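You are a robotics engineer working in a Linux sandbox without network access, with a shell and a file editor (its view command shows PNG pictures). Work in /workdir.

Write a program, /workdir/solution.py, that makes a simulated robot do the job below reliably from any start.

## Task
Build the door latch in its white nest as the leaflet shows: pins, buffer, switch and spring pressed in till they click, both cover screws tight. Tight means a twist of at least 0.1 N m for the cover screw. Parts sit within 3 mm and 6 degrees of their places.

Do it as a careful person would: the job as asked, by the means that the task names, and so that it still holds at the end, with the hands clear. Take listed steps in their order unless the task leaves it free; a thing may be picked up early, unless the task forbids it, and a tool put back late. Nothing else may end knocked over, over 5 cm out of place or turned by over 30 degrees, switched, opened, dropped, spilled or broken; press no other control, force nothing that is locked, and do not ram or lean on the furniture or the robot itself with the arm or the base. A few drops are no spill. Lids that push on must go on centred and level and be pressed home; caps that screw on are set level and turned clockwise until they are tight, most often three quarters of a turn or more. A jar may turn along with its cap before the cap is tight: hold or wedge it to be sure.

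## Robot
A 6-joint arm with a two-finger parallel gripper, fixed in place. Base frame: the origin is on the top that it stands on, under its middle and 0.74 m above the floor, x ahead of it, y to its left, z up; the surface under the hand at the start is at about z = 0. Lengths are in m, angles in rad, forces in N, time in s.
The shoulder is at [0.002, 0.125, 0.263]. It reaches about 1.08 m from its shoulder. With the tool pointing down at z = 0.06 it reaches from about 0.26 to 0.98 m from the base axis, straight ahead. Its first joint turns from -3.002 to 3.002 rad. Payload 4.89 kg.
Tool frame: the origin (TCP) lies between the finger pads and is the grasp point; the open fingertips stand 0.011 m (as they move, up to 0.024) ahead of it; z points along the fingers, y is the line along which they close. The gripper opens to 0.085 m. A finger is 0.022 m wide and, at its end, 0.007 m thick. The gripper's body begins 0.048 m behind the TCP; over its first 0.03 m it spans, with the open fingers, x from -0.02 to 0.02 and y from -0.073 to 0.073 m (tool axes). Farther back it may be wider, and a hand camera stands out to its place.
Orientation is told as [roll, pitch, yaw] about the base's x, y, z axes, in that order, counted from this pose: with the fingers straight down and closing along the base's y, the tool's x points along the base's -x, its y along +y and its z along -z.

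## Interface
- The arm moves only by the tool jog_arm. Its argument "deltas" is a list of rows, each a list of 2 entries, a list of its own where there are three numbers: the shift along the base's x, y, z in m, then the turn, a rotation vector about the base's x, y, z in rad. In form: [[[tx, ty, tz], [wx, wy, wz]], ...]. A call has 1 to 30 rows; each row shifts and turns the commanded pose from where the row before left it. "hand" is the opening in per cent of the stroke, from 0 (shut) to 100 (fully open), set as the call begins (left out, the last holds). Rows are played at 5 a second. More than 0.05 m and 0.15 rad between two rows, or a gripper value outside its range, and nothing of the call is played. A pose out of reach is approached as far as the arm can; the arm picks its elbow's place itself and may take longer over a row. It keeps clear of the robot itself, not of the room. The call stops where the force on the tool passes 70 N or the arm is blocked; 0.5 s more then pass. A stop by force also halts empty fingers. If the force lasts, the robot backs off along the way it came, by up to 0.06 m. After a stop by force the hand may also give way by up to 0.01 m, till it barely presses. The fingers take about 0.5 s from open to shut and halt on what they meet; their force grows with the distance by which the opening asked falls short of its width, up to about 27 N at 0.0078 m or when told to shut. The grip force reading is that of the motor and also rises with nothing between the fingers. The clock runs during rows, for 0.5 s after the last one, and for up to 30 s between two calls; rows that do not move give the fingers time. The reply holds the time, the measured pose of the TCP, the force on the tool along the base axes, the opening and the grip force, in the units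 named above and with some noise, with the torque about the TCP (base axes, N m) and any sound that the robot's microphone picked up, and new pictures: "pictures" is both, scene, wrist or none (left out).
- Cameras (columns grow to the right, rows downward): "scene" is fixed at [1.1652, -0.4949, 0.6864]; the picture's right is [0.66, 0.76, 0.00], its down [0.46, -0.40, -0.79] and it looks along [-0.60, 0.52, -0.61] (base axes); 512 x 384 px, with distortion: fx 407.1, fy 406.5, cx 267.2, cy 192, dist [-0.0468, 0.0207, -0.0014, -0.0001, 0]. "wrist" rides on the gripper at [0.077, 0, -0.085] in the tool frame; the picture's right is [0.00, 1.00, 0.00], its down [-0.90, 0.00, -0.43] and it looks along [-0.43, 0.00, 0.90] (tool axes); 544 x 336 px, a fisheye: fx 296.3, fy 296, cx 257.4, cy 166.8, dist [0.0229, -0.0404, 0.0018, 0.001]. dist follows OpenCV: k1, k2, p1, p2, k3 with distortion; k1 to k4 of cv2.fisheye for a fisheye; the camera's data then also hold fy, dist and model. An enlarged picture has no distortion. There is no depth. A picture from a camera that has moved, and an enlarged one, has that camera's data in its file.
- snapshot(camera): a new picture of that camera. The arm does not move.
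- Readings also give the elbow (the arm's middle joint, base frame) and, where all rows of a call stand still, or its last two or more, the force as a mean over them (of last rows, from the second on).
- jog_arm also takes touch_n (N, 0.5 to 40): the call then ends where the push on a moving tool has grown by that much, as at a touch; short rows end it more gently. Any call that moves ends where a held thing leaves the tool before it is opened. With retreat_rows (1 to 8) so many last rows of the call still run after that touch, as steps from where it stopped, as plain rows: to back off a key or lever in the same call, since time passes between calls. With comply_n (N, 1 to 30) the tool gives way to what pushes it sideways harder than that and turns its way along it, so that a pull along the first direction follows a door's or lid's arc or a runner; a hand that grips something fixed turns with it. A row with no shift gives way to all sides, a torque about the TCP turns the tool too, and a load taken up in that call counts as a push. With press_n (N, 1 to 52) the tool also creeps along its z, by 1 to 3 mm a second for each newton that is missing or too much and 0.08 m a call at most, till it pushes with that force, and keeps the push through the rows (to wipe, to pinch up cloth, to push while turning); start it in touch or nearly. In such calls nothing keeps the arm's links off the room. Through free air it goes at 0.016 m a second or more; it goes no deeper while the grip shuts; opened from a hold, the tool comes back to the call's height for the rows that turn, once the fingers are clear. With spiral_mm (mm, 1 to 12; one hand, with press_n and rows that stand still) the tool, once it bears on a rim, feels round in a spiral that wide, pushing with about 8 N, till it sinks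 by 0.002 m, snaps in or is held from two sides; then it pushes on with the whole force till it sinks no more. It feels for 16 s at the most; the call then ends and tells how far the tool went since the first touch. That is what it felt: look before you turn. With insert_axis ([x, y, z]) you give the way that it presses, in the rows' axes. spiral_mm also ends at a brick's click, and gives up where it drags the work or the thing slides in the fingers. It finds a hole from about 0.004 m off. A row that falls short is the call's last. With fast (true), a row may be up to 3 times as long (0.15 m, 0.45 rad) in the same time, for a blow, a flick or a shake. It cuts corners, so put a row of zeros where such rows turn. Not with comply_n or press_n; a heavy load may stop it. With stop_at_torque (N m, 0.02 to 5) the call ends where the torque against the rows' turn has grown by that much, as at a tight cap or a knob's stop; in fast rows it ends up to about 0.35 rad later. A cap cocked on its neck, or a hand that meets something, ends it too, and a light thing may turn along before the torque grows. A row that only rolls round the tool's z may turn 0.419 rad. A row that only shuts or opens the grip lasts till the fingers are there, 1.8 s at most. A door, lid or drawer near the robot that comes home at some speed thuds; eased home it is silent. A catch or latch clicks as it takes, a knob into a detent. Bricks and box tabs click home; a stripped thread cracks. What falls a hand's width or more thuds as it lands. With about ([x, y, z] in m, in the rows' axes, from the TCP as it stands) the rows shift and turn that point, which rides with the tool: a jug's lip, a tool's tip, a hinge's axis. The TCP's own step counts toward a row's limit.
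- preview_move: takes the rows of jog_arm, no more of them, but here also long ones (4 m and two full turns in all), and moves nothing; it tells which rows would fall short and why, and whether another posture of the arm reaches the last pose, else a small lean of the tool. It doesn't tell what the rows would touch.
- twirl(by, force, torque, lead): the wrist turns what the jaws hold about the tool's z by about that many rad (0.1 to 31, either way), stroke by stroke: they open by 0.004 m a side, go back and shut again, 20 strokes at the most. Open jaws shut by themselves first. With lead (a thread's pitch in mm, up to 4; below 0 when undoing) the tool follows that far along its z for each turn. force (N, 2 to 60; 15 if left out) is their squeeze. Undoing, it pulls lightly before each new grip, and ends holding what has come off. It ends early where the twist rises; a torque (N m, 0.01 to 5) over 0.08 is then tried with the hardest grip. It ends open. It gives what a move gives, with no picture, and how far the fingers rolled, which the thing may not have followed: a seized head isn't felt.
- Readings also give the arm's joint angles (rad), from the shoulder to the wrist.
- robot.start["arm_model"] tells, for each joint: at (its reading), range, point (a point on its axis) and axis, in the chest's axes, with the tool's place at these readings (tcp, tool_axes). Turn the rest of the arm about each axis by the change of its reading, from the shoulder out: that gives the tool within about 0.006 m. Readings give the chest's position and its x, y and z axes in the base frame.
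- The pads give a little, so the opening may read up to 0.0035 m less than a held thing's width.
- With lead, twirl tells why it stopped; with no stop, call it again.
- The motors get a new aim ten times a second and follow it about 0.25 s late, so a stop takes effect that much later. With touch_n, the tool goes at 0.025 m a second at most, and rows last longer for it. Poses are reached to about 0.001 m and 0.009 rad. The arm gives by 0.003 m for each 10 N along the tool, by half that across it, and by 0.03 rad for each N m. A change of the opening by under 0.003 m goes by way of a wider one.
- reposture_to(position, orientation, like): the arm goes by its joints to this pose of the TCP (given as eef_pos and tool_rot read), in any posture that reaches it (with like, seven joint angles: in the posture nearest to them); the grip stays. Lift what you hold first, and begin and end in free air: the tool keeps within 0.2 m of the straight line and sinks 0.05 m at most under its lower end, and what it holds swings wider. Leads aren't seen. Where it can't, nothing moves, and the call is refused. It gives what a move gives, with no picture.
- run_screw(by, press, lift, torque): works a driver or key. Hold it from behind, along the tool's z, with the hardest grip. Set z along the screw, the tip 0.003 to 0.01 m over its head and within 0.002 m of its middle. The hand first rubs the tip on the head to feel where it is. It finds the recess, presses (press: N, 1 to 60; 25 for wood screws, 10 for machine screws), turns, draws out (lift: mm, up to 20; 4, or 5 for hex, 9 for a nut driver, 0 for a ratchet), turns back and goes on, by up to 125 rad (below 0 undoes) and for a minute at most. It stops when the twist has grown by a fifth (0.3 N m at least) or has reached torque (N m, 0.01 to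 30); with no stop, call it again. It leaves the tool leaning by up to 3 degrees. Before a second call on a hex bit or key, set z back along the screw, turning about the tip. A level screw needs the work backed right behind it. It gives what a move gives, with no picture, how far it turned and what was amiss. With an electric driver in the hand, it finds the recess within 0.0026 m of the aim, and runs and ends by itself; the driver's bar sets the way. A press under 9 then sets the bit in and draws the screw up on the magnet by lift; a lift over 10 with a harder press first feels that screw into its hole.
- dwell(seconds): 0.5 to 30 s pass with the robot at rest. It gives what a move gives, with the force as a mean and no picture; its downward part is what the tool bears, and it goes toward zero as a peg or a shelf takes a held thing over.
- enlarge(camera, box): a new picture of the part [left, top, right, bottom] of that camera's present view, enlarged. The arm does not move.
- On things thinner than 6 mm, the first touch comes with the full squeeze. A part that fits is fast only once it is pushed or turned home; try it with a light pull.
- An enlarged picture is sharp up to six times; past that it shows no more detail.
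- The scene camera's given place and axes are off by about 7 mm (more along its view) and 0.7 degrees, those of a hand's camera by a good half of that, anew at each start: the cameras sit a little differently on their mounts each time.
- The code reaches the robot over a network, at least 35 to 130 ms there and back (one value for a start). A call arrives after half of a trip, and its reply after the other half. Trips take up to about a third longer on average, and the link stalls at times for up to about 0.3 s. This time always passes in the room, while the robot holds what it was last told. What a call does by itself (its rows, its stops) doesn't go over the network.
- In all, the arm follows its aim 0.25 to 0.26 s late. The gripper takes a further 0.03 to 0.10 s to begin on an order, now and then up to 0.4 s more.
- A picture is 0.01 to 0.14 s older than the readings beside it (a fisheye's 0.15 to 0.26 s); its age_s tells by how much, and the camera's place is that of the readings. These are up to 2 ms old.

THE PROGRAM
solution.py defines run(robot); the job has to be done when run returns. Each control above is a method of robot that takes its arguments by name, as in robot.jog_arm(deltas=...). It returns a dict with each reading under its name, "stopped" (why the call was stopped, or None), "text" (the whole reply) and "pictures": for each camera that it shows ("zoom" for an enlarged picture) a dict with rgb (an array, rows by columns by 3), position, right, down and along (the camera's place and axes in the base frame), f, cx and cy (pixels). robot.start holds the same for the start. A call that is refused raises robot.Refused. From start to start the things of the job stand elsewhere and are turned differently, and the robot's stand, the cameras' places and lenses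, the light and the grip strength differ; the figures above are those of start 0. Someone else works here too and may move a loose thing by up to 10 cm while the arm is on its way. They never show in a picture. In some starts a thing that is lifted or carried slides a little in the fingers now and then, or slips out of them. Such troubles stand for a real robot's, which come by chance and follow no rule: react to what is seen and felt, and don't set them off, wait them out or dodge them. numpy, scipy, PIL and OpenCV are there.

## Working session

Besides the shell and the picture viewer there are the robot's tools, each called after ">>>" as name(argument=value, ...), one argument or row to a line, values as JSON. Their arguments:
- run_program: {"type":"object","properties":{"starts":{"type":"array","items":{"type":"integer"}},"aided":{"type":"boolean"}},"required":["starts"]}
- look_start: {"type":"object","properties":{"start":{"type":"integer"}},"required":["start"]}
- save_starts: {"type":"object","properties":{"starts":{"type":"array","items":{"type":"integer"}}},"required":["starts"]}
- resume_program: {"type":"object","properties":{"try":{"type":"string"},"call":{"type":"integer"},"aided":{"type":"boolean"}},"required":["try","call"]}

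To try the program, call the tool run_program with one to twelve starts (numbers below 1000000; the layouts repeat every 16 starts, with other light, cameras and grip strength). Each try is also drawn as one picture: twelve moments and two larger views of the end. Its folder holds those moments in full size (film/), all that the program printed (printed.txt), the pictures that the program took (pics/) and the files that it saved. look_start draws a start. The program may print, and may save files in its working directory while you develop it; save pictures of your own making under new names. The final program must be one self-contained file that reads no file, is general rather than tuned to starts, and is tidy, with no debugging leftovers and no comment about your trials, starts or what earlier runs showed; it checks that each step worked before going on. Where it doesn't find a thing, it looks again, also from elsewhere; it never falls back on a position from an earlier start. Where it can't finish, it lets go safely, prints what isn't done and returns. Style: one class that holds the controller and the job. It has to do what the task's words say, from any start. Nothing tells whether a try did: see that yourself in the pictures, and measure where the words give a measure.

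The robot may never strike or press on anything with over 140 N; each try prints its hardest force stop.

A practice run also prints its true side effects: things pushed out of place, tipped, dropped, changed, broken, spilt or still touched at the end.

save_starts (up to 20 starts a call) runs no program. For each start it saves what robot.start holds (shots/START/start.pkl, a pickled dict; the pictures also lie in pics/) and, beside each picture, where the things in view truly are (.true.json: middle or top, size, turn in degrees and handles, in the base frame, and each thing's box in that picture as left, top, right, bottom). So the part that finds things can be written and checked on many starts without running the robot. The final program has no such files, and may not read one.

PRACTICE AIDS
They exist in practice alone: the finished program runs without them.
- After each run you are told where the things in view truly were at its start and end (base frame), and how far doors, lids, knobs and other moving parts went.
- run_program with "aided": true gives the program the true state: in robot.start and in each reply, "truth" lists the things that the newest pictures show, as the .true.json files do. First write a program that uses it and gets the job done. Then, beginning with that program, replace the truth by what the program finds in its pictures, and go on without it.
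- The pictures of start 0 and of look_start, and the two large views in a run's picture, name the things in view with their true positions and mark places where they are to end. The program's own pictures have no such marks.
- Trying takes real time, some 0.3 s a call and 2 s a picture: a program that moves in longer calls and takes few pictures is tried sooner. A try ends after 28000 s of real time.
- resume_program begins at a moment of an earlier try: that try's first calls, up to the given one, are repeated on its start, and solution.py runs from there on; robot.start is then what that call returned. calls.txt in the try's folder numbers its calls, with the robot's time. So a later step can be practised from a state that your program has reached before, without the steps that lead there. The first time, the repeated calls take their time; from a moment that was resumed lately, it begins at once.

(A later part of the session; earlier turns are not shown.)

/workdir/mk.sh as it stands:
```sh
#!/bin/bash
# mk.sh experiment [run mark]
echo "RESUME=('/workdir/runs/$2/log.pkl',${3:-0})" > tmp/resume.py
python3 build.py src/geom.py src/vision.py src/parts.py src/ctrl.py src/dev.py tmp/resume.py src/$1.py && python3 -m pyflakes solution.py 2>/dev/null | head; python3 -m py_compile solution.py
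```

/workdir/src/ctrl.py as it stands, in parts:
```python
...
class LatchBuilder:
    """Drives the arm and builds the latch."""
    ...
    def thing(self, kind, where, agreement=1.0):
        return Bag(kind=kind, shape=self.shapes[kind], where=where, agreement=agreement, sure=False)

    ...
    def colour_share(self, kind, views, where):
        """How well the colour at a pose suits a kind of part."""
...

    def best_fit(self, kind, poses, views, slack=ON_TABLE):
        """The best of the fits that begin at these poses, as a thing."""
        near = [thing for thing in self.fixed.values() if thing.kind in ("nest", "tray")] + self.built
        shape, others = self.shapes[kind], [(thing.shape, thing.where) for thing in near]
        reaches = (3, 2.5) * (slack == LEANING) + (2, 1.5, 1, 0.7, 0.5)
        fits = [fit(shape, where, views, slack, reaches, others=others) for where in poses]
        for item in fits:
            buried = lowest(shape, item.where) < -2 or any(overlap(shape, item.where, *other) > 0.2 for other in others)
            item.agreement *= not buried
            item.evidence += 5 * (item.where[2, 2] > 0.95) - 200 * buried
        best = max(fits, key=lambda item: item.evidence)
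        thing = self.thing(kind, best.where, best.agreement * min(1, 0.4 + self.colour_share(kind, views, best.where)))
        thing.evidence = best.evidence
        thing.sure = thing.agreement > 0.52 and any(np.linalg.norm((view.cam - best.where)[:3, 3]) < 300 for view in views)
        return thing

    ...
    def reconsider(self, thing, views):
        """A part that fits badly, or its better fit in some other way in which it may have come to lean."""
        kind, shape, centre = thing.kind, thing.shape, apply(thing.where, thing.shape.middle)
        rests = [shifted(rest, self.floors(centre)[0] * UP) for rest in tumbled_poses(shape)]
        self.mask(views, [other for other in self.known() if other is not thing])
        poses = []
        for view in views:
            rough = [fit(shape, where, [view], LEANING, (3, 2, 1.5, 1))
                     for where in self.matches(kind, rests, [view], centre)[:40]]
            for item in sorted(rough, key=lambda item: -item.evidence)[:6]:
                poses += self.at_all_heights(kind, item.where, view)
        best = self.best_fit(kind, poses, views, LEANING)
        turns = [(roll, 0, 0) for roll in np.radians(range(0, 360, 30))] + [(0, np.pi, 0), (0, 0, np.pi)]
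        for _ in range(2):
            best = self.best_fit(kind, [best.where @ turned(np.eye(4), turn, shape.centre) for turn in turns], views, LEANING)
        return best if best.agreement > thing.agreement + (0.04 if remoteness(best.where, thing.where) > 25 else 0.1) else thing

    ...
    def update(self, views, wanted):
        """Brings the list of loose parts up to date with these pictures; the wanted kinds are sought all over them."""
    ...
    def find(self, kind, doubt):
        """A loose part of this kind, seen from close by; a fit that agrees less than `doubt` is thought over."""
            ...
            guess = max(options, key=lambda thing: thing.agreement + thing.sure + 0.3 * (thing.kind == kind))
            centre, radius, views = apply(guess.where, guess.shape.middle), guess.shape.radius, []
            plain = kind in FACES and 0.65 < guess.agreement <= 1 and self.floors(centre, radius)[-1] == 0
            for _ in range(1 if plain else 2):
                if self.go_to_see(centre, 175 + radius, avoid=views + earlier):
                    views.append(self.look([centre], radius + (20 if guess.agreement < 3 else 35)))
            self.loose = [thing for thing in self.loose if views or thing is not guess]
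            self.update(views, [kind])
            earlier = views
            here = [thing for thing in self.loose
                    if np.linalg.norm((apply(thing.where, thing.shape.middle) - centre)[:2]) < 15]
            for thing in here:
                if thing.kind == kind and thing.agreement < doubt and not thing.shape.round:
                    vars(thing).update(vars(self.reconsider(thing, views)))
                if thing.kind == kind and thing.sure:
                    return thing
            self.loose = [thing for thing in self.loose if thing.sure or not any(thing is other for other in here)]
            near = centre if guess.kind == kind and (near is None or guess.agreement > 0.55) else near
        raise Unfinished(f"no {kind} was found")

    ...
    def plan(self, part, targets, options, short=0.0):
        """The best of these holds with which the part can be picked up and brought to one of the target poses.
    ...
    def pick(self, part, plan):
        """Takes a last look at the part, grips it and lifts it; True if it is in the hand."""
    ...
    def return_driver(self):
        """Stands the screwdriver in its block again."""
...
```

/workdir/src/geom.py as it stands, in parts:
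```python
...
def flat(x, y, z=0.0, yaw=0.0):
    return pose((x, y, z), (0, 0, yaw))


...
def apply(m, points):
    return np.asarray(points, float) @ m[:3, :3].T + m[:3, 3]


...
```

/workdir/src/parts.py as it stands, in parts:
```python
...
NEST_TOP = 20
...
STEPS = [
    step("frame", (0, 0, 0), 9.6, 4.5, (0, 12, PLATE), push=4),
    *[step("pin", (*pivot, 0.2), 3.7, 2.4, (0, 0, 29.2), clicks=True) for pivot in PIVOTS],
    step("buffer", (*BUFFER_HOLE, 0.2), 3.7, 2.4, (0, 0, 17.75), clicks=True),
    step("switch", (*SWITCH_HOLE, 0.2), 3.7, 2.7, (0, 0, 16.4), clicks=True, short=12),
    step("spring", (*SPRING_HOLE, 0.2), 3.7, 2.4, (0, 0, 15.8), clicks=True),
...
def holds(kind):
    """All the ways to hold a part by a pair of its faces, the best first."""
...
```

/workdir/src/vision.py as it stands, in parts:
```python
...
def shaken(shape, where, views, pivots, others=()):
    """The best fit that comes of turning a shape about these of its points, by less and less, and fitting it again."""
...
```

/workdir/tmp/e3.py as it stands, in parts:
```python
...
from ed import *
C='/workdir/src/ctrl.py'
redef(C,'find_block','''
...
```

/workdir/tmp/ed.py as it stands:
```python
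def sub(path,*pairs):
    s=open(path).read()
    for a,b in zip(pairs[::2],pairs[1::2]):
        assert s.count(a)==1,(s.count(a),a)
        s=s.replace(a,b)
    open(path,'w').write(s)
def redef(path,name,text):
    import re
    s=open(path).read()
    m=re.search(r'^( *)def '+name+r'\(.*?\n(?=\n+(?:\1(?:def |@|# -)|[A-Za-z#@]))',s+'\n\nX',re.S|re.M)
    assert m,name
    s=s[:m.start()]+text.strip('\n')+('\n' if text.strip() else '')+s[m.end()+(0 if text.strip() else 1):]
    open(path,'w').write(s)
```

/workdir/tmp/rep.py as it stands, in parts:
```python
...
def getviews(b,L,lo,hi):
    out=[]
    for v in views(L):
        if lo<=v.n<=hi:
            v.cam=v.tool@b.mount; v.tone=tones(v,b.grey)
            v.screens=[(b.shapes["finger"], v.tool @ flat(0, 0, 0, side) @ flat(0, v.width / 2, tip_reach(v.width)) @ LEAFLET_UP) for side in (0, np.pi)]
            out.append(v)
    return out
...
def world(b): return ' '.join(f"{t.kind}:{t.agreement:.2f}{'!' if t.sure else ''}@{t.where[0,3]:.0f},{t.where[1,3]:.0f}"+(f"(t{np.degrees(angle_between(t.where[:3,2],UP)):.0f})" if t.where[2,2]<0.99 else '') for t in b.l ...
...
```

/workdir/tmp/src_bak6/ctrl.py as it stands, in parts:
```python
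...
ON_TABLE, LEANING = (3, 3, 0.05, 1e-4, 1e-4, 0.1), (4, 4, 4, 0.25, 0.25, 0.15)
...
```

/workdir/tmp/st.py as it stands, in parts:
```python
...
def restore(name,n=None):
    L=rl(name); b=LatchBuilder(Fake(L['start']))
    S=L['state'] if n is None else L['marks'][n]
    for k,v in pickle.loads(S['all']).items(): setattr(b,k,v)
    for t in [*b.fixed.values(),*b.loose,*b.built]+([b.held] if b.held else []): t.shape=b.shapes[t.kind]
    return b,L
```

View /workdir/tmp/a.png

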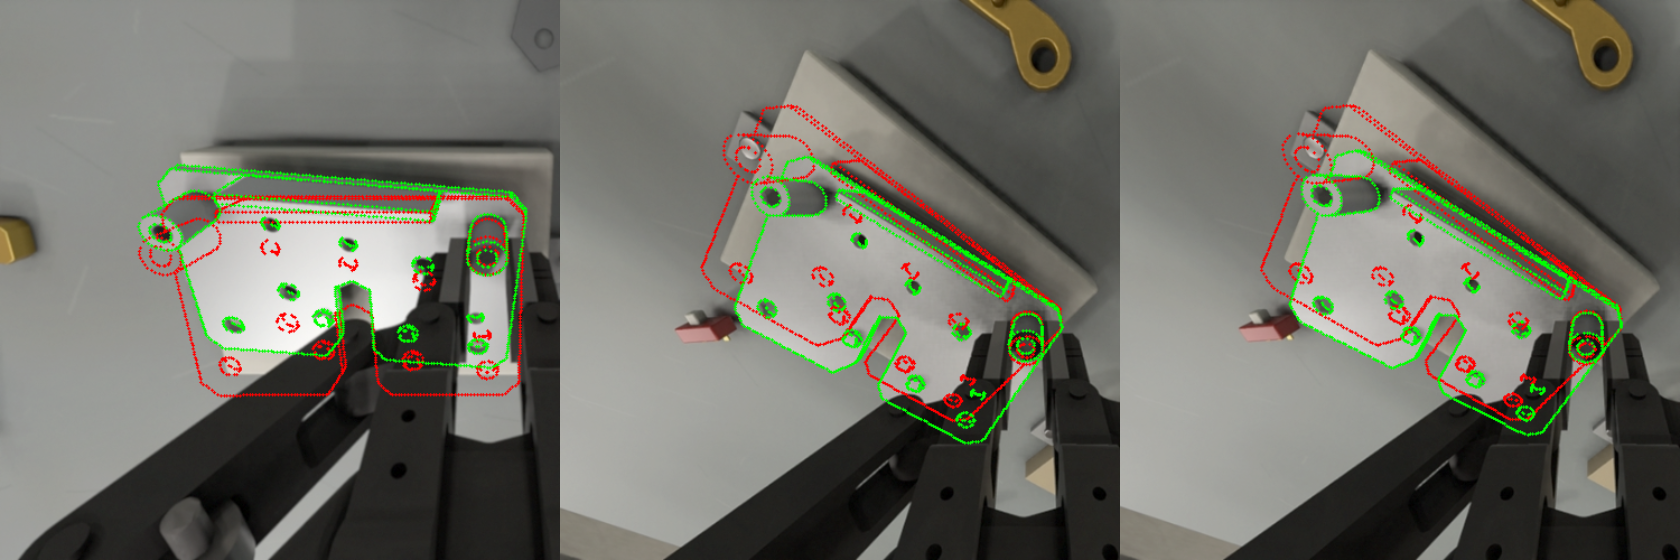

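```bash
cd /workdir; export OMP_NUM_THREADS=1 OPENBLAS_NUM_THREADS=1; cat > tmp/e1.py <<'E'
import sys; sys.path.insert(0,'tmp')
from ed import *
sub('src/ctrl.py','''    def best_fit(self, kind, poses, views, slack=ON_TABLE):
        """The best of the fits that begin at these poses, as a thing."""
        near = [thing for thing in self.fixed.values() if thing.kind in ("nest", "tray")] + self.built
        shape, others = self.shapes[kind], [(thing.shape, thing.where) for thing in near]
''','''    def supports(self):
        """The things that a part can lie on, as (shape, pose)."""
        things = [thing for thing in self.fixed.values() if thing.kind in ("nest", "tray")] + self.built
        return [(thing.shape, thing.where) for thing in things]

    def best_fit(self, kind, poses, views, slack=ON_TABLE):
        """The best of the fits that begin at these poses, as a thing."""
        shape, others = self.shapes[kind], self.supports()
''','''        return best if best.agreement > thing.agreement + (0.04''','''        if best.agreement < 0.8:
            poses = [shaken(shape, start.where, views, shape.hull, self.supports()).where for start in (best, thing)]
            best = self.best_fit(kind, poses + [best.where], views, LEANING)
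        return best if best.agreement > thing.agreement + (0.04''')
E
python3 tmp/e1.py; python3 tmp/lint.py | tail -3; cp -r src tmp/src_bak7; cat > tmp/w6.py <<'E'
import sys; sys.path.insert(0,'tmp')
from rep import *
import time
b,L=restore('038_start34',228)
L['views']=[x for x in L['views'] if 230<=x['n']<=241]
V=getviews(b,L,230,232)
seat=b.fixed["nest"].where @ flat(0, 0, NEST_TOP) @ STEPS[8].seat
b.loose.append(b.thing('lever',seat,3)); print(world(b))
b.update(V,['lever']); print(world(b))
for t in b.loose:
    if t.kind=='lever':
        r=b.reconsider(t,V); print(r.agreement,apply(r.where,r.shape.middle), np.linalg.norm((apply(t.where,t.shape.middle)-apply(seat,t.shape.middle))[:2]))
E
python3 tmp/w6.py; (python3 tmp/dry.py 0,3,4,8 > tmp/o0.txt 2>&1 & python3 tmp/dry.py 7,11,14,15 > tmp/o1.txt 2>&1; wait); cat tmp/o0.txt tmp/o1.txt | cut -c1-330
```

```text
self.? set()
unused ['__getattr__']
long [1525, 1639, 1762, 1921, 1928, 1931, 1951, 1956, 1958, 1964, 1979, 1985, 1986, 1987, 1990, 1996, 1999]
cover:0.82@485,354 screw:0.53@663,335 screw:0.69@593,65 lever:3.00@528,230
cover:0.82@485,354 screw:0.69@593,65 screw:0.61@663,335
0 12 frame[p0 w3 c-0] pin[p0 w10 c-0] pin[p0 w10 c-0] buffer[p0 w15 c-0] switch[p0 w22 c0] spring[p2 w12 c3] claw[p0 w18 c1] pawl[p20 w22 c5] lever[p0 w17 c4] cover[p0 w6 c-0] screw[p0 w11 c1] screw[p0 w11 c-0] driver[p8- w42 c3] span4.7 span4.7 11s
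3 12 frame[p0 w3 c-0] pin[p0 w10 c-0] pin[p0 w10 c-0] buffer[p0 w15 c-0] switch[p0 w22 c0] spring[p12 w12 c2] claw[p0 w18 c1] pawl[p0 w22 c2] lever[p0 w17 c3] cover[p0 w6 c-0] screw[p0 w11 c-0] screw[p0 w11 c-0] driver[p0 w42 c0] span4.7 span4.7 8s
4 12 frame[p0 w3 c-0] pin[p0 w10 c-0] pin[p0 w10 c-0] buffer[p0 w15 c-0] switch[p0 w22 c0] spring[p12 w12 c2] claw[p30 w18 c7] pawl[p0 w22 c2] lever[p0 w17 c4] cover[p20 w6 c3] screw[p0 w11 c-0] screw[p0 w11 c0] driver[p8- w42 c3] span4.7 span4.7 10s
8 12 frame[p0 w3 c-0] pin[p0 w10 c-0] pin[p0 w10 c-0] buffer[p10 w15 c2] switch[p0 w22 c0] spring[p12 w12 c2] claw[p20 w18 c5] pawl[p0 w22 c2] lever[p0 w17 c4] cover[p0 w6 c0] screw[p0 w11 c-0] screw[p0 w11 c-0] driver[p12- w42 c4] span4.7 span4.7 13s
7 12 frame[p20 w3 c3] pin[p0 w10 c-0] pin[p0 w10 c-0] buffer[p0 w15 c-0] switch[p0 w22 c0] spring[p12 w12 c3] claw[p0 w18 c1] pawl[p0 w22 c2] lever[p0 w17 c4] cover[p0 w6 c-0] screw[p10 w11 c2] screw[p0 w11 c0] driver[p8- w42 c3] span4.7 span4.7 12s
11 12 frame[p0 w3 c-0] pin[p0 w10 c-0] pin[p0 w10 c-0] buffer[p0 w15 c-0] switch[p0 w22 c0] spring[p22 w12 c4] claw[p0 w18 c1] pawl[p0 w22 c2] lever[p0 w17 c3] cover[p0 w6 c1] screw[p0 w13 c5] t77->77 screw[p67 w11 c6] screw[p20 w11 c3] driver[p32- w42 c11] span4.7 span3.7 23s
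14 12 frame[p0 w3 c-0] pin[p0 w10 c1] pin[p0 w10 c-0] buffer[p0 w15 c-0] switch[p0 w22 c0] spring[p12 w12 c2] claw[p0 w18 c1] pawl[p0 w22 c2] lever[p0 w17 c3] cover[p0 w6 c-0] screw[p0 w11 c-0] screw[p0 w11 c-0] driver[p12- w42 c4] span4.7 span4.7 9s
15 12 frame[p0 w3 c-0] pin[p0 w10 c-0] pin[p0 w10 c-0] buffer[p0 w15 c-0] switch[p0 w22 c0] spring[p46 w26 c15] claw[p0 w18 c1] pawl[p0 w22 c2] lever[p0 w17 c3] cover[p0 w6 c-0] screw[p0 w11 c-0] screw[p0 w11 c-0] driver[p12- w42 c4] span4.7 span4.7 11s
```

```bash
cd /workdir; export OMP_NUM_THREADS=1 OPENBLAS_NUM_THREADS=1; cat > tmp/e1.py <<'E'
import sys; sys.path.insert(0,'tmp')
from ed import *
sub('src/ctrl.py','''            earlier = views
            here =''','''            earlier = views
            if (guess.kind == kind and not guess.shape.round and all(thing.kind != kind for thing in self.loose)
                    and self.colour_share(kind, views, guess.where) > 0.5):
                self.loose.append(self.thing(kind, guess.where, 0))
            here =''')
E
python3 tmp/e1.py; cat > tmp/w6.py <<'E'
import sys; sys.path.insert(0,'tmp')
from rep import *
import time
b,L=restore('038_start34',228)
L['views']=[x for x in L['views'] if 230<=x['n']<=241]
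V=getviews(b,L,230,232)
seat=b.fixed["nest"].where @ flat(0, 0, NEST_TOP) @ STEPS[8].seat
b.lost=seat
b.go_to_see=lambda *a,**k:True
it=iter(V); b.look=lambda *a,**k:next(it)
t0=time.time(); t=LatchBuilder.find(b,'lever',0.8); print(t.agreement,apply(t.where,t.shape.middle),time.time()-t0)
p=b.plan(t,[seat],[hold for hold in holds('lever') if hold.tool[2, 2] < 0]); print(p and (p.cost,p.hold.width,p.pick.round(2)))
E
python3 tmp/w6.py; ./mk.sh x_all
```

```text
0.838901990251824 [552.13 223.16  40.33] 53.5247323513031
(np.float64(6.806267841300955), 12, array([[ -0.88,  -0.31,  -0.36, 584.78],
       [ -0.35,   0.93,   0.05, 214.43],
       [  0.31,   0.17,  -0.93,  50.32],
       [  0.  ,   0.  ,   0.  ,   1.  ]]))
```

>>> run_program(
  starts=[48,50,51,52,53,54,56,57,59,60,61,62],
  aided=true,
)

```text
start 48: the program ran to its end; ended at 965 s after 482 calls; force stops 0; side effects: none; picture: runs/039_start48/film.png
truly, at the start (base frame, m): latch frame middle [0.476, -0.043, 0.012], turned -146.0 degrees; latch claw middle [0.374, 0.119, 0.008], turned -114.0 degrees; latch pawl middle [0.218, 0.142, 0.008], turned -61.0 degrees; release lever middle [0.397, 0.245, 0.01], turned -101.0 degrees; latch cover middle [0.527, 0.253, 0.009], turned 18.0 degrees; pivot pin middle [0.934, 0.172, 0.015], turned 6.0 degrees; pivot pin middle [0.642, 0.023, 0.015], turned -117.0 degrees; rubber buffer middle [0.77, 0.246, 0.009], turned 79.0 degrees; micro switch middle [0.629, -0.04, 0.008], turned -151.0 degrees; pawl spring middle [0.958, -0.068, 0.007], turned -164.0 degrees; cover screw middle [0.918, 0.016, 0.008], turned 108.0 degrees; cover screw middle [0.718, 0.24, 0.008], turned 115.0 degrees
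truly, at the end (base frame, m): latch frame middle [0.6, 0.12, 0.032], turned 0.0 degrees; latch claw middle [0.587, 0.112, 0.034], turned 2.0 degrees; latch pawl middle [0.623, 0.113, 0.034], turned -1.0 degrees; release lever middle [0.648, 0.119, 0.046], turned -2.0 degrees; latch cover middle [0.6, 0.129, 0.052], turned 0.0 degrees; pivot pin middle [0.574, 0.112, 0.035], turned -97.0 degrees; pivot pin middle [0.628, 0.13, 0.035], turned -101.0 degrees; micro switch middle [0.572, 0.139, 0.029], turned 0.0 degrees; pawl spring middle [0.643, 0.106, 0.028], turned 0.0 degrees; cover screw middle [0.652, 0.148, 0.042], turned -126.0 degrees; electric cross screwdriver middle [0.925, 0.269, 0.159], turned -16.0 degrees; way bar (green end pushed in: it drives in; red: o middle [0.922, 0.263, 0.109], slid to 0.005 (shut -0.005, open 0.005); electric cross screwdriver shaft middle [0.922, 0.268, 0.055], turned to 0.0 degrees (shut 0.0, open 360.0); tool block middle [0.922, 0.267, 0.035], turned -16.0 degrees; leaflet middle [0.64, 0.445, 0.133], turned -5.0 degrees
truly, parts that move: way bar (green end pushed in: it drives in; red: o slides from -5 (shut) to 5 (open) mm: 5 at the start, 5 to 5 on the way, 5 at the end; electric cross screwdriver shaft turns from 0 (shut) to 360 (open) degrees: -0 at the start, -0 to -0 on the way, 0 at the end
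The latch is built and both screws are tight.

start 50: the program ran to its end; ended at 924 s after 421 calls; force stops 0; side effects: none; picture: runs/039_start50/film.png
truly, at the start (base frame, m): latch frame middle [0.465, 0.028, 0.012], turned 175.0 degrees; latch claw middle [0.338, 0.333, 0.008], turned -121.0 degrees; latch pawl middle [0.178, 0.164, 0.008], turned -22.0 degrees; release lever middle [0.256, 0.217, 0.01], turned -46.0 degrees; latch cover middle [0.48, 0.347, 0.009], turned 147.0 degrees; pivot pin middle [0.486, 0.121, 0.015], turned 18.0 degrees; pivot pin middle [0.619, 0.148, 0.015], turned -127.0 degrees; rubber buffer middle [0.7, 0.068, 0.009], turned -134.0 degrees; micro switch middle [0.898, 0.14, 0.008], turned -162.0 degrees; pawl spring middle [0.535, 0.115, 0.007], turned -13.0 degrees; leaflet middle [0.466, 0.529, 0.133], turned 0.0 degrees; electric cross screwdriver middle [0.813, 0.316, 0.159], turned -32.0 degrees
truly, at the end (base frame, m): latch frame middle [0.5, 0.22, 0.032], turned 0.0 degrees; latch claw middle [0.487, 0.212, 0.034], turned -1.0 degrees; latch pawl middle [0.523, 0.213, 0.034], turned -1.0 degrees; release lever middle [0.549, 0.219, 0.046], turned -1.0 degrees; latch cover middle [0.5, 0.229, 0.052], turned 0.0 degrees; pivot pin middle [0.474, 0.212, 0.035], turned -11.0 degrees; pivot pin middle [0.528, 0.23, 0.035], turned -156.0 degrees; pawl spring middle [0.543, 0.206, 0.028], turned 0.0 degrees; cover screw middle [0.552, 0.248, 0.042], turned -115.0 degrees; cover screw middle [0.448, 0.248, 0.042], turned -70.0 degrees; electric cross screwdriver middle [0.816, 0.316, 0.159], turned -33.0 degrees; way bar (green end pushed in: it drives in; red: o middle [0.813, 0.312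, 0.109], slid to 0.005 (shut -0.005, open 0.005); electric cross screwdriver shaft middle [0.815, 0.317, 0.055], turned to 0.0 degrees (shut 0.0, open 360.0); tool block middle [0.814, 0.316, 0.035], turned -32.0 degrees
truly, parts that move: way bar (green end pushed in: it drives in; red: o slides from -5 (shut) to 5 (open) mm: 5 at the start, 5 to 5 on the way, 5 at the end; electric cross screwdriver shaft turns from 0 (shut) to 360 (open) degrees: -0 at the start, -0 to -0 on the way, 0 at the end
The latch is built and both screws are tight.

start 51: the program ran to its end; ended at 968 s after 472 calls; force stops 0; side effects: none; picture: runs/039_start51/film.png
truly, at the start (base frame, m): latch frame middle [0.364, 0.047, 0.012], turned -175.0 degrees; latch claw middle [0.413, 0.166, 0.008], turned -23.0 degrees; latch pawl middle [0.15, 0.338, 0.008], turned -10.0 degrees; release lever middle [0.238, 0.303, 0.01], turned 52.0 degrees; latch cover middle [0.359, 0.342, 0.009], turned 27.0 degrees; pivot pin middle [0.552, 0.155, 0.015], turned 24.0 degrees; pivot pin middle [0.486, 0.451, 0.015], turned 134.0 degrees; rubber buffer middle [0.583, 0.399, 0.009], turned 121.0 degrees; micro switch middle [0.515, 0.376, 0.008], turned -60.0 degrees; pawl spring middle [0.741, 0.145, 0.007], turned -165.0 degrees; cover screw middle [0.788, 0.121, 0.008], turned 6.0 degrees; leaflet middle [0.56, 0.601, 0.133], turned 0.0 degrees; electric cross screwdriver middle [0.722, 0.412, 0.159], turned -18.0 degrees; way bar (green end pushed in: it drives in; red: o middle [0.72, 0.408, 0.108], slid to 0.005 (shut -0.005, open 0.005); tool block middle [0.722, 0.413, 0.035], turned -18.0 degrees
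truly, at the end (base frame, m): latch frame middle [0.5, 0.27, 0.032], turned 0.0 degrees; latch claw middle [0.487, 0.262, 0.034], turned 2.0 degrees; latch pawl middle [0.523, 0.263, 0.034], turned -2.0 degrees; release lever middle [0.548, 0.268, 0.046], turned -3.0 degrees; latch cover middle [0.5, 0.279, 0.052], turned -1.0 degrees; pivot pin middle [0.474, 0.262, 0.035], turned -6.0 degrees; pivot pin middle [0.528, 0.28, 0.035], turned 120.0 degrees; pawl spring middle [0.543, 0.256, 0.028], turned 0.0 degrees; cover screw middle [0.448, 0.298, 0.042], turned 149.0 degrees; cover screw middle [0.552, 0.298, 0.042], turned 93.0 degrees; electric cross screwdriver middle [0.724, 0.414, 0.159], turned -18.0 degrees; way bar (green end pushed in: it drives in; red: o middle [0.722, 0.41, 0.109], slid to 0.005 (shut -0.005, open 0.005); electric cross screwdriver shaft middle [0.724, 0.414, 0.055], turned to 0.1 degrees (shut 0.0, open 360.0); tool block middle [0.723, 0.414, 0.035], turned -18.0 degrees; leaflet middle [0.56, 0.601, 0.133], turned 0.0 degrees
truly, parts that move: way bar (green end pushed in: it drives in; red: o slides from -5 (shut) to 5 (open) mm: 5 at the start, 5 to 5 on the way, 5 at the end; electric cross screwdriver shaft turns from 0 (shut) to 360 (open) degrees: -0 at the start, -0 to 0.1 on the way, 0.1 at the end
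The latch is built and both screws are tight.

start 52: the program ran to its end; ended at 955 s after 464 calls; force stops 0; side effects: none; picture: runs/039_start52/film.png
truly, at the start (base frame, m): latch frame middle [0.518, -0.095, 0.012], turned -51.0 degrees; latch claw middle [0.242, -0.088, 0.008], turned 0.0 degrees; latch pawl middle [0.453, 0.031, 0.008], turned 77.0 degrees; release lever middle [0.375, 0.151, 0.01], turned 168.0 degrees; latch cover middle [0.331, 0.041, 0.009], turned -77.0 degrees; pivot pin middle [0.616, -0.102, 0.015], turned 8.0 degrees; pivot pin middle [0.865, 0.121, 0.015], turned 40.0 degrees; rubber buffer middle [0.783, 0.094, 0.009], turned 110.0 degrees; micro switch middle [0.627, 0.198, 0.008], turned -44.0 degrees; pawl spring middle [0.721, -0.115, 0.007], turned 102.0 degrees; cover screw middle [0.742, 0.106, 0.008], turned -111.0 degrees; cover screw middle [0.946, 0.055, 0.008], turned 73.0 degrees; leaflet middle [0.673, 0.376, 0.133], turned -14.0 degrees; electric cross screwdriver middle [0.957, 0.144, 0.159], turned 19.0 degrees; way bar (green end pushed in: it drives in; red: o middle [0.959, 0.14, 0.108], slid to 0.005 (shut -0.005, open 0.005)
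truly, at the end (base frame, m): latch frame middle [0.6, 0.07, 0.032], turned 0.0 degrees; latch claw middle [0.587, 0.062, 0.034], turned 2.0 degrees; latch pawl middle [0.623, 0.063, 0.034], turned -2.0 degrees; release lever middle [0.649, 0.068, 0.046], turned -2.0 degrees; latch cover middle [0.6, 0.079, 0.052], turned 0.0 degrees; pivot pin middle [0.628, 0.08, 0.035], turned 36.0 degrees; pawl spring middle [0.643, 0.056, 0.028], turned 0.0 degrees; cover screw middle [0.652, 0.098, 0.042], turned 123.0 degrees; electric cross screwdriver middle [0.958, 0.147, 0.159], turned 19.0 degrees; way bar (green end pushed in: it drives in; red: o middle [0.958, 0.142, 0.109], slid to 0.005 (shut -0.005, open 0.005); electric cross screwdriver shaft middle [0.956, 0.146, 0.055], turned to 0.1 degrees (shut 0.0, open 360.0); tool block middle [0.956, 0.146, 0.035], turned 19.0 degrees; leaflet middle [0.673, 0.376, 0.133], turned -14.0 degrees
truly, parts that move: way bar (green end pushed in: it drives in; red: o slides from -5 (shut) to 5 (open) mm: 5 at the start, 5 to 5 on the way, 5 at the end; electric cross screwdriver shaft turns from 0 (shut) to 360 (open) degrees: -0 at the start, -0 to 0.1 on the way, 0.1 at the end
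The latch is built and both screws are tight.

start 53: the program ran to its end; ended at 897 s after 404 calls; force stops 0; side effects: none; picture: runs/039_start53/film.png
truly, at the start (base frame, m): latch frame middle [0.296, -0.42, 0.012], turned -102.0 degrees; latch claw middle [0.269, -0.28, 0.008], turned -116.0 degrees; latch pawl middle [0.236, -0.084, 0.008], turned -139.0 degrees; release lever middle [0.272, -0.183, 0.01], turned -129.0 degrees; latch cover middle [0.499, -0.168, 0.009], turned 131.0 degrees; pivot pin middle [0.367, -0.292, 0.015], turned -100.0 degrees; pivot pin middle [0.605, -0.351, 0.015], turned -110.0 degrees; rubber buffer middle [0.398, -0.463, 0.009], turned -171.0 degrees; micro switch middle [0.398, -0.602, 0.008], turned -124.0 degrees; pawl spring middle [0.624, -0.293, 0.007], turned 100.0 degrees; cover screw middle [0.61, -0.31, 0.008], turned 165.0 degrees; cover screw middle [0.706, -0.491, 0.008], turned 93.0 degrees; leaflet middle [0.636, 0.011, 0.133], turned -45.0 degrees
truly, at the end (base frame, m): latch frame middle [0.439, -0.269, 0.032], turned -45.0 degrees; latch claw middle [0.424, -0.265, 0.034], turned -43.0 degrees; latch pawl middle [0.45, -0.29, 0.034], turned -45.0 degrees; release lever middle [0.473, -0.304, 0.046], turned -45.0 degrees; latch cover middle [0.445, -0.262, 0.052], turned -46.0 degrees; pivot pin middle [0.465, -0.281, 0.035], turned -107.0 degrees; pawl spring middle [0.459, -0.309, 0.028], turned -45.0 degrees; cover screw middle [0.495, -0.286, 0.042], turned 147.0 degrees; electric cross screwdriver middle [0.772, -0.419, 0.159], turned -19.0 degrees; way bar (green end pushed in: it drives in; red: o middle [0.771, -0.423, 0.108], slid to 0.005 (shut -0.005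, open 0.005); electric cross screwdriver shaft middle [0.773, -0.417, 0.055], turned to 0.0 degrees (shut 0.0, open 360.0); tool block middle [0.772, -0.417, 0.035], turned -18.0 degrees
truly, parts that move: way bar (green end pushed in: it drives in; red: o slides from -5 (shut) to 5 (open) mm: 5 at the start, 5 to 5 on the way, 5 at the end; electric cross screwdriver shaft turns from 0 (shut) to 360 (open) degrees: -0 at the start, -0 to -0 on the way, 0 at the end
The latch is built and both screws are tight.

start 54: the program ran to its end; ended at 1031 s after 507 calls; force stops 0; side effects: none; picture: runs/039_start54/film.png
truly, at the start (base frame, m): latch frame middle [0.34, 0.16, 0.012], turned -4.0 degrees; latch claw middle [0.469, 0.081, 0.008], turned -41.0 degrees; latch pawl middle [0.158, 0.249, 0.008], turned -105.0 degrees; release lever middle [0.392, 0.276, 0.01], turned -109.0 degrees; latch cover middle [0.389, 0.425, 0.009], turned 109.0 degrees; pivot pin middle [0.884, 0.281, 0.015], turned 41.0 degrees; pivot pin middle [0.659, 0.194, 0.015], turned 132.0 degrees; rubber buffer middle [0.678, 0.101, 0.009], turned -107.0 degrees; micro switch middle [0.555, 0.374, 0.008], turned -136.0 degrees; pawl spring middle [0.951, 0.106, 0.007], turned 130.0 degrees; cover screw middle [0.525, 0.09, 0.008], turned 169.0 degrees
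truly, at the end (base frame, m): latch frame middle [0.55, 0.22, 0.032], turned 0.0 degrees; latch claw middle [0.537, 0.212, 0.034], turned 1.0 degrees; latch pawl middle [0.573, 0.213, 0.034], turned -2.0 degrees; release lever middle [0.599, 0.219, 0.046], turned -1.0 degrees; latch cover middle [0.55, 0.229, 0.052], turned -1.0 degrees; pivot pin middle [0.524, 0.212, 0.035], turned -124.0 degrees; pivot pin middle [0.578, 0.23, 0.035], turned 177.0 degrees; pawl spring middle [0.593, 0.206, 0.028], turned -1.0 degrees; cover screw middle [0.498, 0.248, 0.042], turned -46.0 degrees; cover screw middle [0.602, 0.248, 0.042], turned 126.0 degrees; electric cross screwdriver middle [0.836, 0.348, 0.159], turned -8.0 degrees; way bar (green end pushed in: it drives in; red: o middle [0.835, 0.344, 0.108], slid to 0.005 (shut -0.005, open 0.005); electric cross screwdriver shaft middle [0.835, 0.349, 0.055], turned to 0.0 degrees (shut 0.0, open 360.0); tool block middle [0.835, 0.349, 0.035], turned -8.0 degrees; leaflet middle [0.711, 0.513, 0.133], turned 2.0 degrees
truly, parts that move: way bar (green end pushed in: it drives in; red: o slides from -5 (shut) to 5 (open) mm: 5 at the start, 5 to 5 on the way, 5 at the end; electric cross screwdriver shaft turns from 0 (shut) to 360 (open) degrees: -0 at the start, -0 to -0 on the way, 0 at the end
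The latch is built and both screws are tight.

start 56: the program ran to its end; ended at 1274 s after 638 calls; force stops 0; side effects: none; picture: runs/039_start56/film.png
truly, at the start (base frame, m): latch frame middle [0.349, -0.62, 0.012], turned 105.0 degrees; latch claw middle [0.161, -0.954, 0.008], turned 105.0 degrees; latch pawl middle [0.213, -0.801, 0.008], turned 175.0 degrees; release lever middle [0.311, -0.836, 0.01], turned 11.0 degrees; latch cover middle [0.137, -0.496, 0.009], turned 42.0 degrees; pivot pin middle [0.413, -0.466, 0.015], turned 10.0 degrees; pivot pin middle [0.367, -0.389, 0.015], turned -6.0 degrees; rubber buffer middle [0.187, -0.357, 0.009], turned -160.0 degrees; micro switch middle [0.455, -0.526, 0.008], turned -12.0 degrees; pawl spring middle [0.345, -0.495, 0.007], turned -155.0 degrees; cover screw middle [0.298, -0.229, 0.008], turned -15.0 degrees; cover screw middle [0.383, -0.499, 0.008], turned -35.0 degrees; electric cross screwdriver middle [0.081, -0.318, 0.159], turned 68.0 degrees; way bar (green end pushed in: it drives in; red: o middle [0.085, -0.32, 0.109], slid to 0.005 (shut -0.005, open 0.005); tool block middle [0.08, -0.318, 0.035], turned 68.0 degrees
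truly, at the end (base frame, m): latch frame middle [0.23, -0.6, 0.032], turned 90.0 degrees; latch claw middle [0.239, -0.613, 0.034], turned 89.0 degrees; latch pawl middle [0.237, -0.577, 0.034], turned 88.0 degrees; release lever middle [0.231, -0.552, 0.046], turned 88.0 degrees; latch cover middle [0.221, -0.6, 0.052], turned 90.0 degrees; pawl spring middle [0.244, -0.557, 0.028], turned 90.0 degrees; electric cross screwdriver middle [0.08, -0.315, 0.159], turned 68.0 degrees; way bar (green end pushed in: it drives in; red: o middle [0.085, -0.316, 0.109], slid to 0.005 (shut -0.005, open 0.005); electric cross screwdriver shaft middle [0.081, -0.314, 0.055], turned to 0.1 degrees (shut 0.0, open 360.0); tool block middle [0.081, -0.314, 0.035], turned 68.0 degrees; leaflet middle [-0.136, -0.59, 0.133], turned 91.0 degrees
truly, parts that move: way bar (green end pushed in: it drives in; red: o slides from -5 (shut) to 5 (open) mm: 5 at the start, 5 to 5 on the way, 5 at the end; electric cross screwdriver shaft turns from 0 (shut) to 360 (open) degrees: -0 at the start, -0 to 0.1 on the way, 0.1 at the end
The latch is built and both screws are tight.

start 57: the program ran to its end; ended at 1016 s after 499 calls; force stops 0; side effects: none; picture: runs/039_start57/film.png
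truly, at the start (base frame, m): latch frame middle [0.487, 0.103, 0.012], turned -91.0 degrees; latch claw middle [0.146, 0.217, 0.008], turned -167.0 degrees; latch pawl middle [0.367, 0.187, 0.008], turned 71.0 degrees; release lever middle [0.439, 0.42, 0.01], turned -88.0 degrees; latch cover middle [0.371, 0.3, 0.009], turned -88.0 degrees; pivot pin middle [0.571, 0.179, 0.015], turned -85.0 degrees; pivot pin middle [0.692, 0.042, 0.015], turned 165.0 degrees; rubber buffer middle [0.604, 0.216, 0.009], turned 76.0 degrees; micro switch middle [0.524, 0.396, 0.008], turned 56.0 degrees; pawl spring middle [0.617, 0.271, 0.006], turned -180.0 degrees; cover screw middle [0.659, 0.369, 0.008], turned 110.0 degrees; cover screw middle [0.758, 0.145, 0.008], turned -119.0 degrees; leaflet middle [0.512, 0.6, 0.133], turned 2.0 degrees; electric cross screwdriver middle [0.74, 0.388, 0.159], turned -8.0 degrees; way bar (green end pushed in: it drives in; red: o middle [0.74, 0.383, 0.108], slid to 0.005 (shut -0.005, open 0.005)
truly, at the end (base frame, m): latch frame middle [0.5, 0.27, 0.032], turned 0.0 degrees; latch claw middle [0.487, 0.262, 0.034], turned 0.0 degrees; latch pawl middle [0.523, 0.263, 0.034], turned -2.0 degrees; release lever middle [0.549, 0.269, 0.046], turned -2.0 degrees; latch cover middle [0.5, 0.279, 0.052], turned 0.0 degrees; pivot pin middle [0.528, 0.28, 0.035], turned -69.0 degrees; pivot pin middle [0.474, 0.262, 0.035], turned 136.0 degrees; pawl spring middle [0.543, 0.256, 0.028], turned 0.0 degrees; cover screw middle [0.448, 0.298, 0.042], turned -108.0 degrees; cover screw middle [0.552, 0.298, 0.042], turned 28.0 degrees; electric cross screwdriver middle [0.741, 0.39, 0.159], turned -8.0 degrees; way bar (green end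 pushed in: it drives in; red: o middle [0.74, 0.385, 0.109], slid to 0.005 (shut -0.005, open 0.005); electric cross screwdriver shaft middle [0.74, 0.39, 0.055], turned to 0.0 degrees (shut 0.0, open 360.0); tool block middle [0.739, 0.39, 0.035], turned -8.0 degrees; leaflet middle [0.512, 0.6, 0.133], turned 2.0 degrees
truly, parts that move: way bar (green end pushed in: it drives in; red: o slides from -5 (shut) to 5 (open) mm: 5 at the start, 5 to 5 on the way, 5 at the end; electric cross screwdriver shaft turns from 0 (shut) to 360 (open) degrees: -0 at the start, -0 to -0 on the way, 0 at the end
The latch is built and both screws are tight.

start 59: the program ran to its end; ended at 1292 s after 635 calls; force stops 0; side effects: none; picture: runs/039_start59/film.png
truly, at the start (base frame, m): latch frame middle [0.473, -0.793, 0.012], turned 37.0 degrees; latch claw middle [0.348, -0.749, 0.008], turned 19.0 degrees; latch pawl middle [0.347, -0.861, 0.008], turned 48.0 degrees; release lever middle [0.195, -0.74, 0.01], turned 27.0 degrees; latch cover middle [0.111, -0.674, 0.009], turned 38.0 degrees; pivot pin middle [0.248, -0.369, 0.015], turned -140.0 degrees; pivot pin middle [0.463, -0.663, 0.015], turned 27.0 degrees; rubber buffer middle [0.293, -0.529, 0.009], turned -177.0 degrees; micro switch middle [0.157, -0.358, 0.008], turned 45.0 degrees; pawl spring middle [0.111, -0.564, 0.007], turned -96.0 degrees; cover screw middle [0.203, -0.523, 0.005], turned 159.0 degrees; cover screw middle [0.147, -0.549, 0.008], turned -150.0 degrees; electric cross screwdriver middle [-0.014, -0.464, 0.159], turned 131.0 degrees; way bar (green end pushed in: it drives in; red: o middle [-0.01, -0.461, 0.108], slid to 0.005 (shut -0.005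, open 0.005)
truly, at the end (base frame, m): latch frame middle [0.233, -0.615, 0.032], turned 135.0 degrees; latch claw middle [0.248, -0.619, 0.034], turned 137.0 degrees; latch pawl middle [0.222, -0.593, 0.034], turned 135.0 degrees; release lever middle [0.199, -0.58, 0.046], turned 136.0 degrees; latch cover middle [0.227, -0.622, 0.052], turned 135.0 degrees; pawl spring middle [0.213, -0.575, 0.028], turned 134.0 degrees; electric cross screwdriver middle [-0.019, -0.464, 0.159], turned 131.0 degrees; way bar (green end pushed in: it drives in; red: o middle [-0.015, -0.461, 0.108], slid to 0.005 (shut -0.005, open 0.005); electric cross screwdriver shaft middle [-0.018, -0.466, 0.055], turned to 0.1 degrees (shut 0.0, open 360.0); tool block middle [-0.019, -0.466, 0.035], turned 127.0 degrees; leaflet middle [-0.095, -0.759, 0.133], turned 128.0 degrees
truly, parts that move: way bar (green end pushed in: it drives in; red: o slides from -5 (shut) to 5 (open) mm: 5 at the start, 5 to 5 on the way, 5 at the end; electric cross screwdriver shaft turns from 0 (shut) to 360 (open) degrees: -0 at the start, -0 to 0.1 on the way, 0.1 at the end
The latch is built and both screws are tight.

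start 60: the program ran to its end; ended at 997 s after 505 calls; force stops 0; side effects: none; picture: runs/039_start60/film.png
truly, at the start (base frame, m): latch frame middle [0.611, 0.113, 0.012], turned 5.0 degrees; latch claw middle [0.542, 0.409, 0.008], turned -85.0 degrees; latch pawl middle [0.413, 0.366, 0.008], turned -89.0 degrees; release lever middle [0.396, 0.176, 0.01], turned -26.0 degrees; latch cover middle [0.659, 0.363, 0.009], turned 20.0 degrees; pivot pin middle [0.579, 0.471, 0.015], turned 128.0 degrees; pivot pin middle [0.774, 0.133, 0.015], turned -123.0 degrees; rubber buffer middle [0.769, 0.089, 0.009], turned -3.0 degrees; micro switch middle [0.962, 0.203, 0.008], turned -54.0 degrees; pawl spring middle [0.791, 0.296, 0.007], turned -12.0 degrees; cover screw middle [0.756, 0.314, 0.008], turned -157.0 degrees; cover screw middle [0.943, 0.256, 0.008], turned 119.0 degrees
truly, at the end (base frame, m): latch frame middle [0.6, 0.27, 0.032], turned 0.0 degrees; latch claw middle [0.587, 0.262, 0.034], turned 0.0 degrees; latch pawl middle [0.623, 0.263, 0.034], turned -1.0 degrees; release lever middle [0.649, 0.269, 0.046], turned -1.0 degrees; latch cover middle [0.599, 0.279, 0.052], turned 0.0 degrees; pivot pin middle [0.574, 0.262, 0.035], turned -153.0 degrees; pawl spring middle [0.643, 0.256, 0.028], turned 0.0 degrees; cover screw middle [0.548, 0.298, 0.042], turned -57.0 degrees; cover screw middle [0.652, 0.298, 0.042], turned -122.0 degrees; electric cross screwdriver middle [0.799, 0.405, 0.159], turned -7.0 degrees; way bar (green end pushed in: it drives in; red: o middle [0.797, 0.4, 0.109], slid to 0.005 (shut -0.005, open 0.005); electric cross screwdriver shaft middle [0.797, 0.404, 0.055], turned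 to 0.0 degrees (shut 0.0, open 360.0); tool block middle [0.797, 0.405, 0.035], turned -7.0 degrees; leaflet middle [0.612, 0.612, 0.133], turned -3.0 degrees
truly, parts that move: way bar (green end pushed in: it drives in; red: o slides from -5 (shut) to 5 (open) mm: 5 at the start, 5 to 5 on the way, 5 at the end; electric cross screwdriver shaft turns from 0 (shut) to 360 (open) degrees: -0 at the start, -0 to -0 on the way, 0 at the end
The latch is built and both screws are tight.

start 61: the program ran to its end; ended at 1005 s after 488 calls; force stops 0; side effects: none; picture: runs/039_start61/film.png
truly, at the start (base frame, m): latch frame middle [0.594, 0.112, 0.012], turned 18.0 degrees; latch claw middle [0.364, 0.337, 0.008], turned -15.0 degrees; latch pawl middle [0.274, 0.287, 0.008], turned -35.0 degrees; release lever middle [0.257, 0.434, 0.01], turned 68.0 degrees; latch cover middle [0.412, 0.05, 0.009], turned -33.0 degrees; pivot pin middle [0.439, 0.352, 0.015], turned 146.0 degrees; pivot pin middle [0.53, 0.405, 0.015], turned 26.0 degrees; rubber buffer middle [0.518, 0.363, 0.009], turned -15.0 degrees; micro switch middle [0.921, 0.139, 0.008], turned 60.0 degrees; pawl spring middle [0.661, 0.258, 0.006], turned -90.0 degrees; cover screw middle [0.823, 0.139, 0.008], turned 178.0 degrees
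truly, at the end (base frame, m): latch frame middle [0.55, 0.27, 0.032], turned 0.0 degrees; latch claw middle [0.537, 0.262, 0.034], turned 2.0 degrees; latch pawl middle [0.573, 0.263, 0.034], turned -1.0 degrees; release lever middle [0.599, 0.27, 0.046], turned 0.0 degrees; latch cover middle [0.55, 0.279, 0.052], turned -1.0 degrees; pivot pin middle [0.524, 0.262, 0.035], turned 87.0 degrees; pivot pin middle [0.578, 0.28, 0.035], turned 8.0 degrees; pawl spring middle [0.593, 0.256, 0.028], turned 0.0 degrees; cover screw middle [0.602, 0.298, 0.042], turned -38.0 degrees; cover screw middle [0.498, 0.298, 0.042], turned -105.0 degrees; electric cross screwdriver middle [0.752, 0.334, 0.159], turned -11.0 degrees; way bar (green end pushed in: it drives in; red: o middle [0.751, 0.329, 0.109], slid to 0.005 (shut -0.005, open 0.005); electric cross screwdriver shaft middle [0.751, 0.334, 0.055], turned to 0.0 degrees (shut 0.0, open 360.0); tool block middle [0.751, 0.334, 0.035], turned -11.0 degrees; leaflet middle [0.625, 0.622, 0.133], turned -3.0 degrees
truly, parts that move: way bar (green end pushed in: it drives in; red: o slides from -5 (shut) to 5 (open) mm: 5 at the start, 5 to 5 on the way, 5 at the end; electric cross screwdriver shaft turns from 0 (shut) to 360 (open) degrees: -0 at the start, -0 to -0 on the way, 0 at the end
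The latch is built and both screws are tight.

start 62: the program ran to its end; ended at 1116 s after 535 calls; force stops 0; side effects: none; picture: runs/039_start62/film.png
truly, at the start (base frame, m): latch frame middle [0.554, 0.039, 0.012], turned 23.0 degrees; latch claw middle [0.24, 0.251, 0.008], turned 56.0 degrees; latch pawl middle [0.371, 0.451, 0.008], turned -51.0 degrees; release lever middle [0.656, 0.316, 0.01], turned 0.0 degrees; latch cover middle [0.435, 0.3, 0.009], turned 116.0 degrees; pivot pin middle [0.869, 0.118, 0.015], turned -74.0 degrees; pivot pin middle [0.838, 0.328, 0.015], turned -148.0 degrees; rubber buffer middle [0.736, 0.093, 0.009], turned 167.0 degrees; micro switch middle [0.789, 0.292, 0.008], turned 45.0 degrees; pawl spring middle [0.697, 0.104, 0.007], turned -144.0 degrees; cover screw middle [0.732, 0.329, 0.008], turned 33.0 degrees; cover screw middle [0.67, 0.134, 0.008], turned 169.0 degrees; leaflet middle [0.656, 0.496, 0.133], turned -3.0 degrees
truly, at the end (base frame, m): latch frame middle [0.6, 0.22, 0.032], turned 0.0 degrees; latch claw middle [0.587, 0.211, 0.034], turned -1.0 degrees; latch pawl middle [0.623, 0.213, 0.034], turned -2.0 degrees; release lever middle [0.648, 0.218, 0.046], turned -3.0 degrees; latch cover middle [0.6, 0.229, 0.052], turned 0.0 degrees; pivot pin middle [0.628, 0.23, 0.035], turned -136.0 degrees; pawl spring middle [0.643, 0.206, 0.028], turned 0.0 degrees; cover screw middle [0.652, 0.248, 0.042], turned -57.0 degrees; electric cross screwdriver middle [0.927, 0.327, 0.159], turned 7.0 degrees; way bar (green end pushed in: it drives in; red: o middle [0.927, 0.322, 0.109], slid to 0.005 (shut -0.005, open 0.005); electric cross screwdriver shaft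 middle [0.926, 0.327, 0.055], turned to 0.1 degrees (shut 0.0, open 360.0); tool block middle [0.925, 0.327, 0.035], turned 7.0 degrees; leaflet middle [0.656, 0.496, 0.133], turned -3.0 degrees
truly, parts that move: way bar (green end pushed in: it drives in; red: o slides from -5 (shut) to 5 (open) mm: 5 at the start, 5 to 5 on the way, 5 at the end; electric cross screwdriver shaft turns from 0 (shut) to 360 (open) degrees: -0 at the start, -0 to 0.1 on the way, 0.1 at the end
The latch is built and both screws are tight.
```

```bash
cd /workdir; cat > tmp/anom.sh <<'E'
#!/bin/bash
for d in runs/$1*; do echo "== $(basename $d) $(grep END $d/trace.txt | cut -c1-60) tight: $(grep 'stroke True' $d/trace.txt | awk '{print $11}' | tr '\n' ' ')"; grep -E "SLIPPED|UNFIN|set_in False|pick False|restage|search |travel failed|move False|stops so far|thud|crack|Traceback|find_block False|return_driver.*\n" $d/trace.txt | grep -v MARK | cut -c1-${2:-130} | head -${3:-14}; echo "   gauges $(grep -c gauge_tip $d/trace.txt) takes $(grep -c take_driver $d/trace.txt) spirals $(grep -c spiral_mm $d/trace.txt)"; done
E
chmod +x tmp/anom.sh; tmp/anom.sh 039
```

```text
== 039_start48 [482 965s] END real 1518 cpu 110 tight: 2.34 2.14 
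[480 963s] return_driver None 
   gauges 2 takes 1 spirals 7
== 039_start50 [421 924s] END real 1415 cpu 99 tight: 1.16 1.99 
[249 548s] pick SLIPPED [663. 336.   0.] 662.70 336.00 68.10 /25.0 -178.2 -0.2;
[254 558s] search screw 0 screw:0.46(t77) screw:0.63! cpu6
[419 922s] return_driver None 
   gauges 2 takes 1 spirals 7
== 039_start51 [472 967s] END real 1513 cpu 121 tight: 2.06 1.5 
[114 250s] pick False 24.0 
[122 269s] search buffer 0 spring:0.76(t12) claw:0.84 pawl:0.96 lever:0.87 cover:0.83 pin:0.45 pin:0.45 screw:0.74! switch:0.75 bu
[140 319s] restage None cpu2
[470 965s] return_driver None 
   gauges 2 takes 1 spirals 7
== 039_start52 [464 955s] END real 1590 cpu 144 tight: 1.23 2.28 
[297 624s] pick False 15.5 
[462 953s] return_driver None 
   gauges 2 takes 1 spirals 8
== 039_start53 [404 897s] END real 1485 cpu 135 tight: 1.95 1.29 
[219 481s] pick False 14.7 
[402 895s] return_driver None 
   gauges 2 takes 1 spirals 8
== 039_start54 [507 1031s] END real 1717 cpu 153 tight: 0.75 0.91 
[217 436s] lower SLIPPED [577. 230.   0.] 571.20 206.60 76.40 /169.4 -46.5 15.7;
[223 449s] set_in False cpu3
[505 1029s] return_driver None 
   gauges 2 takes 1 spirals 8
== 039_start56 [638 1274s] END real 1853 cpu 131 tight: 2.33 0.71 
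[243 503s] lower SLIPPED [ 260. -747.    0.] 293.70 -741.00 98.60 /179.0 17.2 0.5;
[243 503s] set_in SLIPPED [ 260. -747.    0.] 293.70 -741.00 98.60 /179.0 17.2 0.5;
[248 515s] search lever 0 cover:0.82 pin:0.52 screw:0.86! lever:0.85! cpu2
[305 617s] pick False 19.9 
[336 683s] pick False 19.4 
[344 701s] search screw 0 screw:0.50(t77) cpu3
[350 721s] pick False 19.4 
[550 1120s] move False 3 (0.7, 0.7, 1.5)
[566 1150s] return_driver None 
[636 1272s] return_driver None 
   gauges 4 takes 2 spirals 10
== 039_start57 [499 1016s] END real 1498 cpu 119 tight: 1.83 1.04 
[179 360s] restage None cpu4
[201 420s] restage None cpu4
[497 1014s] return_driver None 
   gauges 2 takes 1 spirals 8
== 039_start59 [635 1292s] END real 2027 cpu 140 tight: 0.68 0.59 1.07 
[633 1290s] return_driver None 
   gauges 9 takes 1 spirals 11
== 039_start60 [505 997s] END real 1580 cpu 118 tight: 0.95 2.07 
[503 995s] return_driver None 
   gauges 3 takes 1 spirals 8
== 039_start61 [488 1004s] END real 1549 cpu 140 tight: 1.77 2.18 
[165 342s] restage None cpu3
[181 386s] restage None cpu4
[486 1002s] return_driver None 
   gauges 2 takes 1 spirals 9
== 039_start62 [535 1116s] END real 1893 cpu 138 tight: 0.98 0.94 
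[284 585s] pick False 20.3 
[292 604s] search screw 0 screw:0.50(t77) cpu11
[533 1114s] return_driver None 
   gauges 2 takes 1 spirals 12grep: warning: stray \ before n
grep: warning: stray \ before n
grep: warning: stray \ before n
grep: warning: stray \ before n
grep: warning: stray \ before n
grep: warning: stray \ before n
grep: warning: stray \ before n
grep: warning: stray \ before n
grep: warning: stray \ before n
grep: warning: stray \ before n
grep: warning: stray \ before n
grep: warning: stray \ before n
```

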